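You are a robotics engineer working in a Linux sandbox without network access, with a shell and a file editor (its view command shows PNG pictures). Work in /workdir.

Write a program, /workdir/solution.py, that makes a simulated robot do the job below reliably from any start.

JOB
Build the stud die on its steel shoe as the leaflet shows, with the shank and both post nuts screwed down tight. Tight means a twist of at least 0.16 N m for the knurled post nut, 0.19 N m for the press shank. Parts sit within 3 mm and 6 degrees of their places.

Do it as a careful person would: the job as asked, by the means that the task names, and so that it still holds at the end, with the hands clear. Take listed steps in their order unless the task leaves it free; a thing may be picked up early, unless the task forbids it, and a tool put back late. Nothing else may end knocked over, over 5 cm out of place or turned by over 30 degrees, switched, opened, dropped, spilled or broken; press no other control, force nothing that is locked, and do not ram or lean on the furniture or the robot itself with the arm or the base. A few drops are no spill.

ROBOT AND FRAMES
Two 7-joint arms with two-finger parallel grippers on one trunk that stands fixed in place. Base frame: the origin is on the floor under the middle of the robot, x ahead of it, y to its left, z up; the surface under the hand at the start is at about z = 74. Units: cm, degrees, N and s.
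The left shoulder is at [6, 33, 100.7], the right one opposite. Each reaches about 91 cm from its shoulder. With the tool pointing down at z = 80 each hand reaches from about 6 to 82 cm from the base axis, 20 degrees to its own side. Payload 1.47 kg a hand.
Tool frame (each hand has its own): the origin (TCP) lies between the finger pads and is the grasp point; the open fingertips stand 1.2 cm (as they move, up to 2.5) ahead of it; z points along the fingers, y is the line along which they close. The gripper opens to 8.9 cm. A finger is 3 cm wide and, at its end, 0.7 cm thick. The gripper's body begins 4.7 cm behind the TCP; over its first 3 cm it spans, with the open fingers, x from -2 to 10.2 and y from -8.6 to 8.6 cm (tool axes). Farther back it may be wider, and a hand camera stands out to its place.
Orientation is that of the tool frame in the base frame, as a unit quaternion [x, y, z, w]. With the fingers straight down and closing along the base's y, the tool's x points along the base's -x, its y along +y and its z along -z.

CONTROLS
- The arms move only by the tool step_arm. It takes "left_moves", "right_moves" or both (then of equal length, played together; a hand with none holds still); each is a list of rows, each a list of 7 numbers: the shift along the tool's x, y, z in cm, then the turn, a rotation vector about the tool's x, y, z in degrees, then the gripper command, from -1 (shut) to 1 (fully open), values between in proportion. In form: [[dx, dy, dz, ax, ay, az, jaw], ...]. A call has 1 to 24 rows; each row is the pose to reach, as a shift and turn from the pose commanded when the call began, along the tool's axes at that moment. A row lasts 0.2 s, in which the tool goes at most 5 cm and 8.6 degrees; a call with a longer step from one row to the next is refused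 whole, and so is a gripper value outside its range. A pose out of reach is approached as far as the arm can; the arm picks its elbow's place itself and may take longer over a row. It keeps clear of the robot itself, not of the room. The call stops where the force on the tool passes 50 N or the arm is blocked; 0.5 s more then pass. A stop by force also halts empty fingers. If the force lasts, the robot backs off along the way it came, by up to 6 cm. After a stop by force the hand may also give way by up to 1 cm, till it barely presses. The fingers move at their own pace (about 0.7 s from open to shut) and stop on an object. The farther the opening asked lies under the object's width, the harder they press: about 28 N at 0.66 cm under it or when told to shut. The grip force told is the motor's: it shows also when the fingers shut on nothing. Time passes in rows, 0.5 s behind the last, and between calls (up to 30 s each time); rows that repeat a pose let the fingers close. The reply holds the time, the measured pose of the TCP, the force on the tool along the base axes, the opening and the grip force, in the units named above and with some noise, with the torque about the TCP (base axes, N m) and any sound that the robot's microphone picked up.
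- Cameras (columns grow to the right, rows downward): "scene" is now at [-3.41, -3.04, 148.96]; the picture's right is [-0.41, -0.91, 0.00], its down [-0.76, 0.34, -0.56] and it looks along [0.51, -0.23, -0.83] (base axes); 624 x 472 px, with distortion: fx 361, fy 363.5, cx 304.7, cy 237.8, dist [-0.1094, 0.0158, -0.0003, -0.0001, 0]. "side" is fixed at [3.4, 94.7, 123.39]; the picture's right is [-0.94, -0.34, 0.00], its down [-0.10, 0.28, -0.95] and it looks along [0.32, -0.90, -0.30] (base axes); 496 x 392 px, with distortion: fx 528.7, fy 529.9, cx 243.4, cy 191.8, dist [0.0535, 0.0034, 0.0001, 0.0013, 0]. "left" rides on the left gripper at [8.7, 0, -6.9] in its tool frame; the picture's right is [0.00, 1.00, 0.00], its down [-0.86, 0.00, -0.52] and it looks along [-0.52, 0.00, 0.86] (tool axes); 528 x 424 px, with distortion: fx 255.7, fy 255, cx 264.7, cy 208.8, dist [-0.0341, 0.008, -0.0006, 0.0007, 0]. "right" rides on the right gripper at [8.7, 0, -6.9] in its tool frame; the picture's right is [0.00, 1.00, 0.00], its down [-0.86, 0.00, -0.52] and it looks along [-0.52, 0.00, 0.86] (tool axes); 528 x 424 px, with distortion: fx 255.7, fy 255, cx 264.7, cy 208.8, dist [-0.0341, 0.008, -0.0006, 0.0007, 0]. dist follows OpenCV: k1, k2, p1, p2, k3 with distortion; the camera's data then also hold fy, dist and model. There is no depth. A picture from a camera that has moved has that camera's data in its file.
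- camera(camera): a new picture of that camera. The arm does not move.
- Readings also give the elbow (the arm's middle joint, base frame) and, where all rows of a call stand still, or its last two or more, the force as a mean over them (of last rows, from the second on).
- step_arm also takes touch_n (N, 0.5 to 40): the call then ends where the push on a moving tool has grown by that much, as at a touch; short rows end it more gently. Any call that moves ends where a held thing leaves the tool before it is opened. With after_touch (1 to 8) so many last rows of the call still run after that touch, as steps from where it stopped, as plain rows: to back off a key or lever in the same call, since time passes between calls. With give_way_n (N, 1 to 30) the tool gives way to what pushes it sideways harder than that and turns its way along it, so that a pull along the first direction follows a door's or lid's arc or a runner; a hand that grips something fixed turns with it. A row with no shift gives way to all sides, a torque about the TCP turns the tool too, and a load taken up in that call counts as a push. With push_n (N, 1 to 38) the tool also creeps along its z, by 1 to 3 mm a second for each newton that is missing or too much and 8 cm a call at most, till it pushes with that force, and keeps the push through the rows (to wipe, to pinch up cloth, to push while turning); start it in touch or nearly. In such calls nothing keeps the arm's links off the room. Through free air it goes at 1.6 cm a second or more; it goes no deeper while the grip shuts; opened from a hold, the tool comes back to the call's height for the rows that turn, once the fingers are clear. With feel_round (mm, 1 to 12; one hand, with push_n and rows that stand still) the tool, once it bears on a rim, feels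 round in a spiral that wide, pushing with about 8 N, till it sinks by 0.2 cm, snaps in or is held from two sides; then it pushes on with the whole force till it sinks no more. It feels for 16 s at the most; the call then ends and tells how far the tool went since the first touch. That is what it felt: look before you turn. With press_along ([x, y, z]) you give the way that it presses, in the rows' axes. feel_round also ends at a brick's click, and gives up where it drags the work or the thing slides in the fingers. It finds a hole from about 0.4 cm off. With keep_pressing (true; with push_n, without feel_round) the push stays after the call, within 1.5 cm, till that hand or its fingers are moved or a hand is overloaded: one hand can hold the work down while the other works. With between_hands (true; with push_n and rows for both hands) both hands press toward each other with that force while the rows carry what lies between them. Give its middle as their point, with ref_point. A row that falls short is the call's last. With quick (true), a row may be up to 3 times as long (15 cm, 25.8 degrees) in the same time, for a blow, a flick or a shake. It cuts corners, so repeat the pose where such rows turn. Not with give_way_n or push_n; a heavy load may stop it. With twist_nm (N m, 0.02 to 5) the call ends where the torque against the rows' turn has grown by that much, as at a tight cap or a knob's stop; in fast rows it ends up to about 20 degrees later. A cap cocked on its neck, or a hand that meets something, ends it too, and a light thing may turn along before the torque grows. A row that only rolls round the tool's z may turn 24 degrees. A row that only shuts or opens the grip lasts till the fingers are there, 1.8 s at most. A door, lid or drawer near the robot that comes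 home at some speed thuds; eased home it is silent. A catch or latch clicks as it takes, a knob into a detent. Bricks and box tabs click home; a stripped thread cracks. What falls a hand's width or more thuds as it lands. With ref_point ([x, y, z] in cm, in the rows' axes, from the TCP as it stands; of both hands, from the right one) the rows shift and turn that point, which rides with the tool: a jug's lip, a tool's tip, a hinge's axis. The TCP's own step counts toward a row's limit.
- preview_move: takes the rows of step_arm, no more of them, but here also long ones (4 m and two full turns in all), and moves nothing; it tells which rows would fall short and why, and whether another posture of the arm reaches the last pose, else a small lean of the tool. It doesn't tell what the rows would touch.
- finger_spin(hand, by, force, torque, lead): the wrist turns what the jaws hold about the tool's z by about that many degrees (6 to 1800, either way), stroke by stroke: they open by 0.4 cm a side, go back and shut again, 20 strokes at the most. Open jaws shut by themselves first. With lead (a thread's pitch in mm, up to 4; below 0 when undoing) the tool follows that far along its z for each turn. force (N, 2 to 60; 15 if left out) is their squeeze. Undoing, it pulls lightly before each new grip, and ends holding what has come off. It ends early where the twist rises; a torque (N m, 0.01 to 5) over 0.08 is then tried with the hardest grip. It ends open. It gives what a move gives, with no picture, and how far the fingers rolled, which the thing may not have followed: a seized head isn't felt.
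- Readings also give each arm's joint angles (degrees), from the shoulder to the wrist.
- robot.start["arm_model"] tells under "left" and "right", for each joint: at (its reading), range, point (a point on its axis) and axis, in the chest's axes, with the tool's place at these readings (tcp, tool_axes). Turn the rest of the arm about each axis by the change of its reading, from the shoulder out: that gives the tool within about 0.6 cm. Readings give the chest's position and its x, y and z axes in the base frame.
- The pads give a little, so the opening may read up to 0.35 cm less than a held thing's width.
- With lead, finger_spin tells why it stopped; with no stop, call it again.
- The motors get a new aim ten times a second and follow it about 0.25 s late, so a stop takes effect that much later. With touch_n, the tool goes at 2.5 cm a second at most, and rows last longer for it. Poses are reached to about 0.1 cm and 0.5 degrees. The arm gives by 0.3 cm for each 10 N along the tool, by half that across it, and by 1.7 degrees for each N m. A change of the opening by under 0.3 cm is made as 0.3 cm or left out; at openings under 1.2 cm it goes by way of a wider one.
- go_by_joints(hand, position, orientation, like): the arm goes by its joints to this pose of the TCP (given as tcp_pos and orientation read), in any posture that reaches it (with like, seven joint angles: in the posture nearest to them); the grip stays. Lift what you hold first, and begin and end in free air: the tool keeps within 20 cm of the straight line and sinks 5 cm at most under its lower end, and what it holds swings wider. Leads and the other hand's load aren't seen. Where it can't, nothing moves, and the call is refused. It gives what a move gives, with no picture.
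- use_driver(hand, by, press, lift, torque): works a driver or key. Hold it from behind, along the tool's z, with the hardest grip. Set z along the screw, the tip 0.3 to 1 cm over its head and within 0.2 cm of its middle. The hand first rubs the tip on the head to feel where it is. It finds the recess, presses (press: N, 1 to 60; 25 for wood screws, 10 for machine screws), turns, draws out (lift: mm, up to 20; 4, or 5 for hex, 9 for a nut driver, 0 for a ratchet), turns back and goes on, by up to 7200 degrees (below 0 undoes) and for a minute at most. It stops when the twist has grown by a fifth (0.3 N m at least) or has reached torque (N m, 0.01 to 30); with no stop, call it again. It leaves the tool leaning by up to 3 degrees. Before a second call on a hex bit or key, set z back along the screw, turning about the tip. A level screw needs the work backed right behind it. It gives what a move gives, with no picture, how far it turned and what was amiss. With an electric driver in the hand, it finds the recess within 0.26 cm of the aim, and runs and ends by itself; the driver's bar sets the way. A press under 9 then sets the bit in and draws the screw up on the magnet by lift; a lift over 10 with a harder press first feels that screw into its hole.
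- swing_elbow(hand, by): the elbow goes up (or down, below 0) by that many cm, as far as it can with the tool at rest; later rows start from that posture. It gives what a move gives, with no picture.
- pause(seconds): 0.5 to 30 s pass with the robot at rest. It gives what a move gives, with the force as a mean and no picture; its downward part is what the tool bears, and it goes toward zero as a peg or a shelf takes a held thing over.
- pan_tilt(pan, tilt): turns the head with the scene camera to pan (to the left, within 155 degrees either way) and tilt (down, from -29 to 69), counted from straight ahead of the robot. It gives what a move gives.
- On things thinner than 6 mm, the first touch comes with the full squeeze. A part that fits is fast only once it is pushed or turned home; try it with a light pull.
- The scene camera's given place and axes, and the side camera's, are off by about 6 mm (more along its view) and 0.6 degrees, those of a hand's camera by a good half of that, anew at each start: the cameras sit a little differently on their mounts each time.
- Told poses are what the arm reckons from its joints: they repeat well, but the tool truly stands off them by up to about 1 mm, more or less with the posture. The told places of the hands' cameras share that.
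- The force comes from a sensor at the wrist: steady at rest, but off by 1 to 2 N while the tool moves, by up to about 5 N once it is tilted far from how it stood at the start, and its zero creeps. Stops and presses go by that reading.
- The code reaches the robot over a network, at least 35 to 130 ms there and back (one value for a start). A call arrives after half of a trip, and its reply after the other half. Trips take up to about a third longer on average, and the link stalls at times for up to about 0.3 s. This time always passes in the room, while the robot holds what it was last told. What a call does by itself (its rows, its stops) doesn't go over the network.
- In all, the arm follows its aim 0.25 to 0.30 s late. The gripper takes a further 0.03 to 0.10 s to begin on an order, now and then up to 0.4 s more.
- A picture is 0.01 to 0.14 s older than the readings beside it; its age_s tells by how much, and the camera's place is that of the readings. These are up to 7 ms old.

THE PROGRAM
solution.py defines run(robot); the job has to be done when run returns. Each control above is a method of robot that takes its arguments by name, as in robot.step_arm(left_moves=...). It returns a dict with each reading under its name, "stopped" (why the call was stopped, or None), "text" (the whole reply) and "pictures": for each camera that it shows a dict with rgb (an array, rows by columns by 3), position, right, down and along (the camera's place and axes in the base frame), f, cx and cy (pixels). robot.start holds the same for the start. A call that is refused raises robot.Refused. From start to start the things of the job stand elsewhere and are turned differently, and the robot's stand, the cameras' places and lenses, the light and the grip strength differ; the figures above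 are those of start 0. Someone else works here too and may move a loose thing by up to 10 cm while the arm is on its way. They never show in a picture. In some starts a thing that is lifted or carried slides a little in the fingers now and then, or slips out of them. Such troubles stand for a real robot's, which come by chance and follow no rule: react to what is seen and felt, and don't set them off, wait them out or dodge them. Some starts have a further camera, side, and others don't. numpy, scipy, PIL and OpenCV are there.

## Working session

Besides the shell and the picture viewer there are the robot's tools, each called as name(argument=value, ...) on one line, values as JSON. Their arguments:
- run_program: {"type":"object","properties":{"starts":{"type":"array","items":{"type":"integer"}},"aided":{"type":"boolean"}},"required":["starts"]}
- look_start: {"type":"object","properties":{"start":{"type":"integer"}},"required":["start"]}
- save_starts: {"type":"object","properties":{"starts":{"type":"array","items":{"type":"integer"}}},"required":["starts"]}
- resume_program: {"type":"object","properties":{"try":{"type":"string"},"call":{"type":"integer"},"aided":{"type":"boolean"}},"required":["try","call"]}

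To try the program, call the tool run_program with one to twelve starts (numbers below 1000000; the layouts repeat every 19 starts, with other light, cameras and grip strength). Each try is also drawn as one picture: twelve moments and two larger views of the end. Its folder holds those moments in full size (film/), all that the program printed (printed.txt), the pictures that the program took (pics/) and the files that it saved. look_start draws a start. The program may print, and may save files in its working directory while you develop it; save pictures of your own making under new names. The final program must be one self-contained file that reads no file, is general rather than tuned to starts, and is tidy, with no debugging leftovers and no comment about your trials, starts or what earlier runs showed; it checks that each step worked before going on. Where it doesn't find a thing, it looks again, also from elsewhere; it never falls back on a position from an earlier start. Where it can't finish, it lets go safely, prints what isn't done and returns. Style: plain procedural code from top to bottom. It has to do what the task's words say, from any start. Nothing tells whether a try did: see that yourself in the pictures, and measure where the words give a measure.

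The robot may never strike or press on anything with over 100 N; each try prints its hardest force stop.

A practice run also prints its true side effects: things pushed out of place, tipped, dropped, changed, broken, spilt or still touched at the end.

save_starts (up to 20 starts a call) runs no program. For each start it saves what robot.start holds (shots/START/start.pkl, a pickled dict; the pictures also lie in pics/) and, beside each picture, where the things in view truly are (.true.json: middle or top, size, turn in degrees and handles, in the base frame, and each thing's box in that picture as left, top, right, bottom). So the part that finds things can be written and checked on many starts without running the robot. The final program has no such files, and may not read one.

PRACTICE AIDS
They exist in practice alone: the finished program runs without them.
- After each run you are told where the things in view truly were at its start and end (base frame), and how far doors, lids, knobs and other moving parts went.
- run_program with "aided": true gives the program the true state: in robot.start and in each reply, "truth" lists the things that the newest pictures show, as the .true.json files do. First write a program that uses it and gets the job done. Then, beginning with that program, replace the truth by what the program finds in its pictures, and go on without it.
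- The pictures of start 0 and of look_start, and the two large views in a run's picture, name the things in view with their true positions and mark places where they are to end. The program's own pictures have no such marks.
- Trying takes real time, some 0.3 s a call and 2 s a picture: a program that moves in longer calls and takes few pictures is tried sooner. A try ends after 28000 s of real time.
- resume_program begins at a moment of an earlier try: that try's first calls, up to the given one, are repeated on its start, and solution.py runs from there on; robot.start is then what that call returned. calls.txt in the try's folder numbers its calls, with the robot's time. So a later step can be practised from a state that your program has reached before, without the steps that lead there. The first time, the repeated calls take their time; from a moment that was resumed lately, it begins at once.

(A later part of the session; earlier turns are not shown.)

```bash
cd /workdir; ls; ls runs | tail -30
```

```text
__pycache__
ba.py
build.sh
die.py
dv.py
e1.py
e2.py
e3.py
e4.py
e5.py
e6.py
e7.py
e8.py
e9.py
ed.py
fit2.py
flip.py
flip2.py
hs.py
inject.py
kin.py
lib.py
lv.py
mont.py
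pics
rec.py
rp.py
runs
sc.py
scatter.py
shots
solution.py
src
start0
t1.py
t10.py
t11.py
t12.py
t13.py
t14.py
t15.py
t16.py
t17.py
t18.py
t19.py
t2.py
t20.py
t21.py
t22.py
t23.py
t24.py
t25.py
t26.py
t27.py
t28.py
t29.py
t3.py
t30.py
t31.py
t32.py
t33.py
t34.py
t35.py
t36.py
t37.py
t38.py
t39.py
t4.py
t5.py
t6.py
t7.py
t8.py
t9.py
tb.py
tmp
tr.py
023_start94
023_start95
023_start96
023_start97
023_start98
023_start99
024_start102
024_start103
024_start104
024_start105
024_start106
024_start107
024_start108
024_start109
025_start92
025_start93
025_start95
025_start96
026_start110
026_start111
026_start112
026_start113
026_start114
026_start115
026_start116
026_start117
026_start118
026_start119
026_start120
026_start121
```

```bash
cd /workdir; ls runs/026_start121; tail -50 runs/026_start121/printed.txt; echo ----; tail -60 runs/026_start121/out.txt; tail -5 runs/026_start121/calls.txt
```

```text
calls.txt
film
film.png
out.txt
pics
printed.txt
solution.py
----
IDENT ? | nest pin | 291 | [51.93, 17.84, 74.0] | 0 | {(52.0, 23.0, 76.0): (0, -90), (52.3, 11.9, 75.6): (44, -2)}
the nest pin cannot be reached; looking again
TROUBLE at call 291 596.0 [51.92 17.82 87.8 ] 8.88
  inspect nest pin 0.54 0.38 [ 0.46 -0.39 -0.1 ] -89.9
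  unfold left [5.1, 43.7, 65.6, 61.4, -39.0, 95.4, -91.4] [ 30.  52. 108.] -142 0
  again [('plate', 92, 92), ('plate', 84, 84), ('spring', 92, 92), ('spring', 89, 89), ('nut', 97, 97), ('nut', 95, 95), ('collar', 87, 89), ('collar', 83, 83), ('shank', 69, 70), ('dowel', 93, 93), ('dowel', 92, 91), ('pin', 93, 93), ('pin', 93, 93), ('punch', 82, 82), ('punch', 81, 80)]
  leads ['nest pin'] [([52.1, 11.0], 0.41), ([54.7, 12.8], 0.0), ([51.8, 19.0], 0.0), ([51.9, 18.0], 0.14)]
  appraise nest pin standing askew [52.48 13.32 74.6 ] 0 0.49 0.5 [0.46, 0.49, 0.41]
IDENT ? | nest pin | 335 | [52.13, 11.04, 74.0] | 0 | {(52.3, 11.9, 75.6): (44, -2)}
  appraise nest pin lying  [55.73 12.99 74.  ] 0 0.5 0 [0.55, 0.55, 0.5]
IDENT ? | nest pin | 342 | [54.68, 12.84, 74.5] | 0 | {(52.3, 11.9, 75.6): (44, -2)}
the nest pin cannot be reached; looking again
TROUBLE at call 342 704.3 [54.62 12.87 87.78] 8.88
  inspect nest pin 0.49 0.29 [-0.62  0.59  0.  ] -90.0
  again [('plate', 92, 92), ('plate', 84, 84), ('spring', 92, 92), ('spring', 89, 89), ('nut', 97, 97), ('nut', 95, 95), ('collar', 87, 87), ('collar', 83, 83), ('shank', 69, 68), ('dowel', 93, 93), ('dowel', 92, 91), ('pin', 93, 92), ('pin', 93, 93), ('punch', 82, 84), ('punch', 81, 80)]
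  leads ['nest pin'] [([52.1, 10.2], 0.35), ([55.7, 13.0], 0.0), ([54.7, 12.8], 0.0), ([51.8, 19.0], 0.0), ([51.9, 17.8], 0.16), ([51.9, 13.6], 0.14)]
  appraise nest pin lying askew [54.68 12.79 74.5 ] 0 0.42 0 [0.37, 0.37, 0.42]
IDENT ? | nest pin | 382 | [52.13, 10.24, 74.0] | 0 | {(52.3, 11.9, 75.6): (44, -2)}
  appraise nest pin lying  [55.58 12.99 74.  ] 0 0.49 0 [0.54, 0.53, 0.49]
IDENT ? | nest pin | 389 | [55.73, 12.99, 74.0] | 0 | {(52.3, 11.9, 75.6): (44, -2)}
the nest pin cannot be reached; looking again
TROUBLE at call 389 798.2 [55.73 13.   87.8 ] 8.88
  inspect nest pin 0.47 0.27 [0.53 0.3  0.03] -90.0
  unfold left [-13.7, -36.7, 44.8, 131.5, 34.7, 59.5, -26.8] [ 55.   3. 105.] -211 20
  again [('plate', 92, 92), ('plate', 84, 84), ('spring', 92, 92), ('spring', 89, 89), ('nut', 97, 97), ('nut', 95, 95), ('collar', 87, 89), ('collar', 83, 83), ('shank', 69, 67), ('dowel', 93, 92), ('dowel', 92, 91), ('pin', 93, 91), ('pin', 93, 92), ('punch', 82, 81), ('punch', 81, 80)]
  leads ['nest pin'] [([52.1, 11.2], 0.37), ([55.6, 13.0], 0.0), ([55.7, 13.0], 0.0), ([54.7, 12.8], 0.0), ([51.9, 17.8], 0.14)]
  appraise nest pin standing askew [52.81 13.   74.3 ] 0 0.49 0.27 [0.49, 0.49, 0.37]
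IDENT ? | nest pin | 431 | [52.13, 11.24, 74.0] | 0 | {(52.3, 11.9, 75.6): (44, -2)}
  appraise nest pin lying  [55.58 12.99 74.  ] 0 0.51 0 [0.54, 0.53, 0.51]
IDENT ? | nest pin | 438 | [55.58, 12.99, 74.0] | 0 | {(52.3, 11.9, 75.6): (44, -2)}
the nest pin cannot be reached; looking again
TROUBLE at call 438 894.0 [55.54 13.01 87.85] 8.88
  inspect nest pin 0.49 0.36 [ 0.55  0.3  -0.01] -90.0
  again [('plate', 92, 93), ('plate', 84, 84), ('spring', 92, 92), ('spring', 89, 89), ('nut', 97, 97), ('nut', 95, 95), ('collar', 87, 88), ('collar', 83, 83), ('shank', 69, 68), ('dowel', 93, 93), ('dowel', 92, 91), ('pin', 93, 92), ('pin', 93, 91), ('punch', 82, 81), ('punch', 81, 80)]
  leads ['nest pin'] [([51.9, 11.2], 0.38), ([55.6, 13.0], 0.0), ([55.6, 13.0], 0.0), ([55.7, 13.0], 0.0), ([51.7, 17.8], 0.14)]
  appraise nest pin standing askew [52.58 13.3  75.2 ] 0 0.5 0.39 [0.5, 0.47, 0.34]
IDENT ? | nest pin | 478 | [51.93, 11.24, 74.0] | 0 | {(52.3, 11.9, 75.6): (44, -2)}
  appraise nest pin lying  [55.73 12.99 74.  ] 0 0.48 0 [0.54, 0.53, 0.48]
IDENT ? | nest pin | 485 | [55.58, 12.99, 74.0] | 0 | {(52.3, 11.9, 75.6): (44, -2)}
the nest pin cannot be reached; looking again
TROUBLE at call 485 989.2 [55.56 12.97 87.78] 8.88
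  inspect nest pin 0.48 0.26 [-0.42  0.53  0.03] -90.0
  again [('plate', 92, 92), ('plate', 84, 83), ('spring', 92, 92), ('spring', 89, 89), ('nut', 97, 97), ('nut', 95, 95), ('collar', 87, 89), ('collar', 83, 83), ('shank', 69, 68), ('dowel', 93, 93), ('dowel', 92, 92), ('pin', 93, 93), ('pin', 93, 94), ('punch', 82, 82), ('punch', 81, 80)]
  leads ['nest pin'] [([52.1, 11.2], 0.37), ([55.7, 13.0], 0.0), ([55.6, 13.0], 0.0), ([55.6, 13.0], 0.0), ([51.9, 18.0], 0.16)]
  appraise nest pin lying askew [52.43 11.54 75.  ] 90 0.24 0 [0.48, 0.46, 0.38]
IDENT ? | nest pin | 525 | [52.13, 11.24, 74.0] | 0 | {(52.3, 11.9, 75.6): (44, -2)}
  appraise nest pin lying  [55.58 12.84 74.  ] 0 0.49 0 [0.56, 0.57, 0.49]
IDENT ? | nest pin | 532 | [55.73, 12.99, 74.0] | 0 | {(52.3, 11.9, 75.6): (44, -2)}
the nest pin cannot be reached; looking again
TROUBLE at call 532 1083.8 [55.72 12.97 87.74] 8.88
  inspect nest pin 0.51 0.33 [ 0.52  0.28 -0.02] -90.0
  again [('plate', 92, 92), ('plate', 84, 84), ('spring', 92, 93), ('spring', 89, 89), ('nut', 97, 97), ('nut', 95, 95), ('collar', 87, 87), ('collar', 83, 84), ('shank', 69, 68), ('dowel', 93, 93), ('dowel', 92, 91), ('pin', 93, 91), ('pin', 93, 91), ('punch', 82, 82), ('punch', 81, 80)]
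  leads ['nest pin'] [([52.1, 11.2], 0.38), ([55.6, 12.8], 0.0), ([55.7, 13.0], 0.0), ([55.6, 13.0], 0.0), ([51.9, 17.8], 0.15)]
  appraise nest pin standing askew [52.47 13.33 74.6 ] 0 0.48 0.52 [0.48, 0.48, 0.37]
IDENT ? | nest pin | 572 | [52.13, 11.24, 74.0] | 0 | {(52.3, 11.9, 75.6): (44, -2)}
  appraise nest pin lying  [55.58 12.99 74.  ] 0 0.48 0 [0.52, 0.54, 0.48]
IDENT ? | nest pin | 579 | [55.58, 12.84, 74.0] | 0 | {(52.3, 11.9, 75.6): (44, -2)}
the nest pin cannot be reached; looking again
TROUBLE at call 579 1178.5 [55.55 12.81 87.81] 8.88
  inspect nest pin 0.5 0.3 [ 0.57  0.31 -0.01] -90.0
592 1217.8 s step_arm
593 1217.9 s camera
594 1223.8 s step_arm
595 1257.8 s step_arm
596 1259.8 s camera
```

```bash
cd /workdir; head -60 runs/026_start121/out.txt | cut -c1-260; wc runs/026_start121/printed.txt; ls -la runs/026_start121
```

```text
cal right [-0.3  -0.06  0.25  0.33 -0.27 -0.22 49.93 -9.96 73.98  0.08 -0.04 90.02] 0.93
cal left [  0.05   0.17  -0.07   0.31  -0.12  -0.3   49.9  -10.02  73.97   0.05  -0.02  89.92] 0.95
survey [('plate', 92), ('plate', 84), ('spring', 92), ('spring', 89), ('pilot', 94), ('nut', 97), ('nut', 95), ('collar', 87), ('collar', 83), ('anvil', 93), ('anvil', 93), ('shank', 69), ('dowel', 93), ('dowel', 92), ('pin', 93), ('pin', 93), ('pin', 93), ('p
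anvil 78.8 call 44
  unfold right [-52.3, -46.2, 18.3, 133.8, 13.1, 90.8, -16.4] [47.  9. 85.] 230 10
  sight anvil right 10 0.0 230 0.8 0.78 0.78 [0.09 0.01] 0.0
  down [0.03 0.01 0.05] None
  grip 2.28 [-0.3  -0.    4.05] [-0.6, 0.1, 0.9] [43.1, 31.2, 2.7, 110.3, -1.3, 28.7, -3.7]
  held [ 0.01  0.   -0.  ] [ 0.1 -0. ] [0.83, 0.66, 0.66, 0.06]
  base [-0.03  0.06] 0.14 0.63
  in 0.01 [0.04 0.02]
  check 0.69 0.55 [0.03 0.06] -90.0
anvil 145.7 call 68
  sight anvil right 10 0.0 180 3.6 0.9 0.78 [ 0.03 -0.  ] 0.0
  down [0.05 0.07 0.01] None
  grip 0.0 [-0.32 -0.    4.09] [-0.3, -0.4, 0.0] [44.5, 20.7, 1.9, 126.3, -17.6, 27.0, 61.4]
the anvil was not gripped; looking again
TROUBLE at call 81 174.2 [41.87  2.88 78.09] 3.68
  unfold left [-8.5, -34.4, 41.4, 132.2, 30.8, 57.5, -23.7] [ 55.   3. 105.] -211 20
  again [('plate', 92, 93), ('plate', 84, 84), ('spring', 92, 93), ('spring', 89, 89), ('pilot', 94, 93), ('nut', 97, 97), ('nut', 95, 95), ('collar', 87, 89), ('collar', 83, 83), ('shank', 69, 66), ('dowel', 93, 92), ('dowel', 92, 92), ('pin', 93, 93), ('pin'
  leads ['anvil'] [([44.3, 8.2], 0.75), ([42.3, 2.9], 0.0), ([44.7, 8.3], 0.0)]
  unfold right [88.0, 33.9, -48.8, 101.3, 29.4, 58.6, -19.1] [44.  8. 86.] -243 0
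  appraise anvil standing  [44.77  8.31 74.  ] 0 0.86 0.76 [0.86, 0, 0.43]
IDENT ? | anvil | 119 | [44.33, 8.24, 74.0] | 0 | {(44.8, 8.3, 75.3): (0, 83)}
  sight anvil right 10 0.0 230 0.8 0.78 0.76 [0.   0.02] -0.0
  down [0.04 0.   0.02] None
  grip 2.28 [-0.32 -0.    4.08] [-0.6, -0.6, 0.4] [34.5, 28.1, 12.2, 116.5, -10.9, 26.4, 4.1]
  held [ 0.02 -0.   -0.01] [-0.37 -0.  ] [0.67, 0.53, 0.08, 0.09]
  base [0.01 0.01] -0.01 0.89
  in 0.03 [ 0.03 -0.02]
  check 0.94 0.63 [ 0.03 -0.05] -90.0
bronze pilot 274.3 call 133
  sight bronze pilot right 0 0.0 230 0.0 0.68 0.74 [ 0.01 -0.  ] 0.0
  down [-0.    0.04  0.01] None
  grip 4.28 [ 0.   -0.    3.98] [-0.5, -0.1, 0.2] [49.6, 35.1, 5.0, 100.5, -3.9, 44.7, 6.7]
the part slipped out of the fingers; looking again
TROUBLE at call 147 303.7 [45.62  0.67 93.79] 0.0
  inspect bronze pilot 0.17 0.2 [ 0.23 -0.58 -0.  ] -90.0
  again [('plate', 92, 93), ('plate', 84, 83), ('spring', 92, 92), ('spring', 89, 89), ('nut', 97, 97), ('nut', 95, 95), ('collar', 87, 88), ('collar', 83, 82), ('shank', 69, 68), ('dowel', 93, 93), ('dowel', 92, 91), ('pin', 93, 92), ('pin', 93, 92), ('pin', 
  leads ['bronze pilot'] [([43.3, 4.2], 0.55), ([46.1, 6.2], 0.47), ([42.7, 7.6], 0.45), ([40.1, 14.1], 0.0), ([44.1, 5.7], 0.0)]
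  appraise bronze pilot standing  [44.13  5.75 74.  ] 0 0.92 1.0 [0.92, 0.69, 0.36]
IDENT ? | bronze pilot | 187 | [43.33, 4.24, 74.0] | 0 | {(44.2, 5.7, 75.6): (0, -48)}
  sight bronze pilot right 0 0.0 270 0.1 0.88 1.0 [0.02 0.04] 0.0
  down [-0.02  0.05 -0.05] None
  grip 4.28 [ 0.02 -0.    4.04] [-0.8, -0.1, -0.1] [33.2, 29.7, 13.1, 110.4, -10.0, 41.1, -37.6]
  held [ 0.02 -0.    0.  ] [ 0.49 -0.  ] [0.95, 0.78, -0.01, -0.02]
  base [-0.03  0.02] -0.07 0.7
  in 0.01 [0.05 0.02]
  check 0.86 1.0 [0.01 0.03] -90.0
nest pin 409.0 call 202
  sight nest pin right 0 0.0 190 0.8 0.88 0.59 [-0.04 -0.02] -0.0
  down [-0.    0.    0.01] None
  grip 1.16 [ 0.   -0.    4.81] [-0.5, 0.1, 0.0] [34.6, 51.0, 18.0, 72.9, -16.6, 58.5, 44.7]
  held [-0.19  0.02 -0.01] [ 1.37 -0.  ] [0.6, 0.41, 0.33, 0.36]
  base [-0.01  0.04] -0.02 0.55
  in -0.05 [0.04 0.03]
  check 0.82 0.73 [-0.05 -0.01] -90.0
nest pin 453.6 call 223
  sight nest pin right 0 0.0 190 0.8 0.91 0.82 [ 0. -0.] 0.0
  down [0.02 0.03 0.03] None
0 0 0 runs/026_start121/printed.txt
total 1336
drwxr-xr-x   4 agent agent    4096 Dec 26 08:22 .
drwxr-xr-x 108 agent agent    4096 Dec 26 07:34 ..
-rw-r--r--   1 agent agent   12039 Jan  1  1970 calls.txt
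drwxr-xr-x   2 agent agent    4096 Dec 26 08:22 film
-rw-r--r--   1 agent agent 1304496 Jan  1  1970 film.png
-rw-r--r--   1 agent agent   11066 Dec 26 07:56 out.txt
drwxr-xr-x   2 agent agent   20480 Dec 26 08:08 pics
-rw-r--r--   1 agent agent       0 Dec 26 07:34 printed.txt
-rw-r--r--   1 agent agent     114 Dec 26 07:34 solution.py
```

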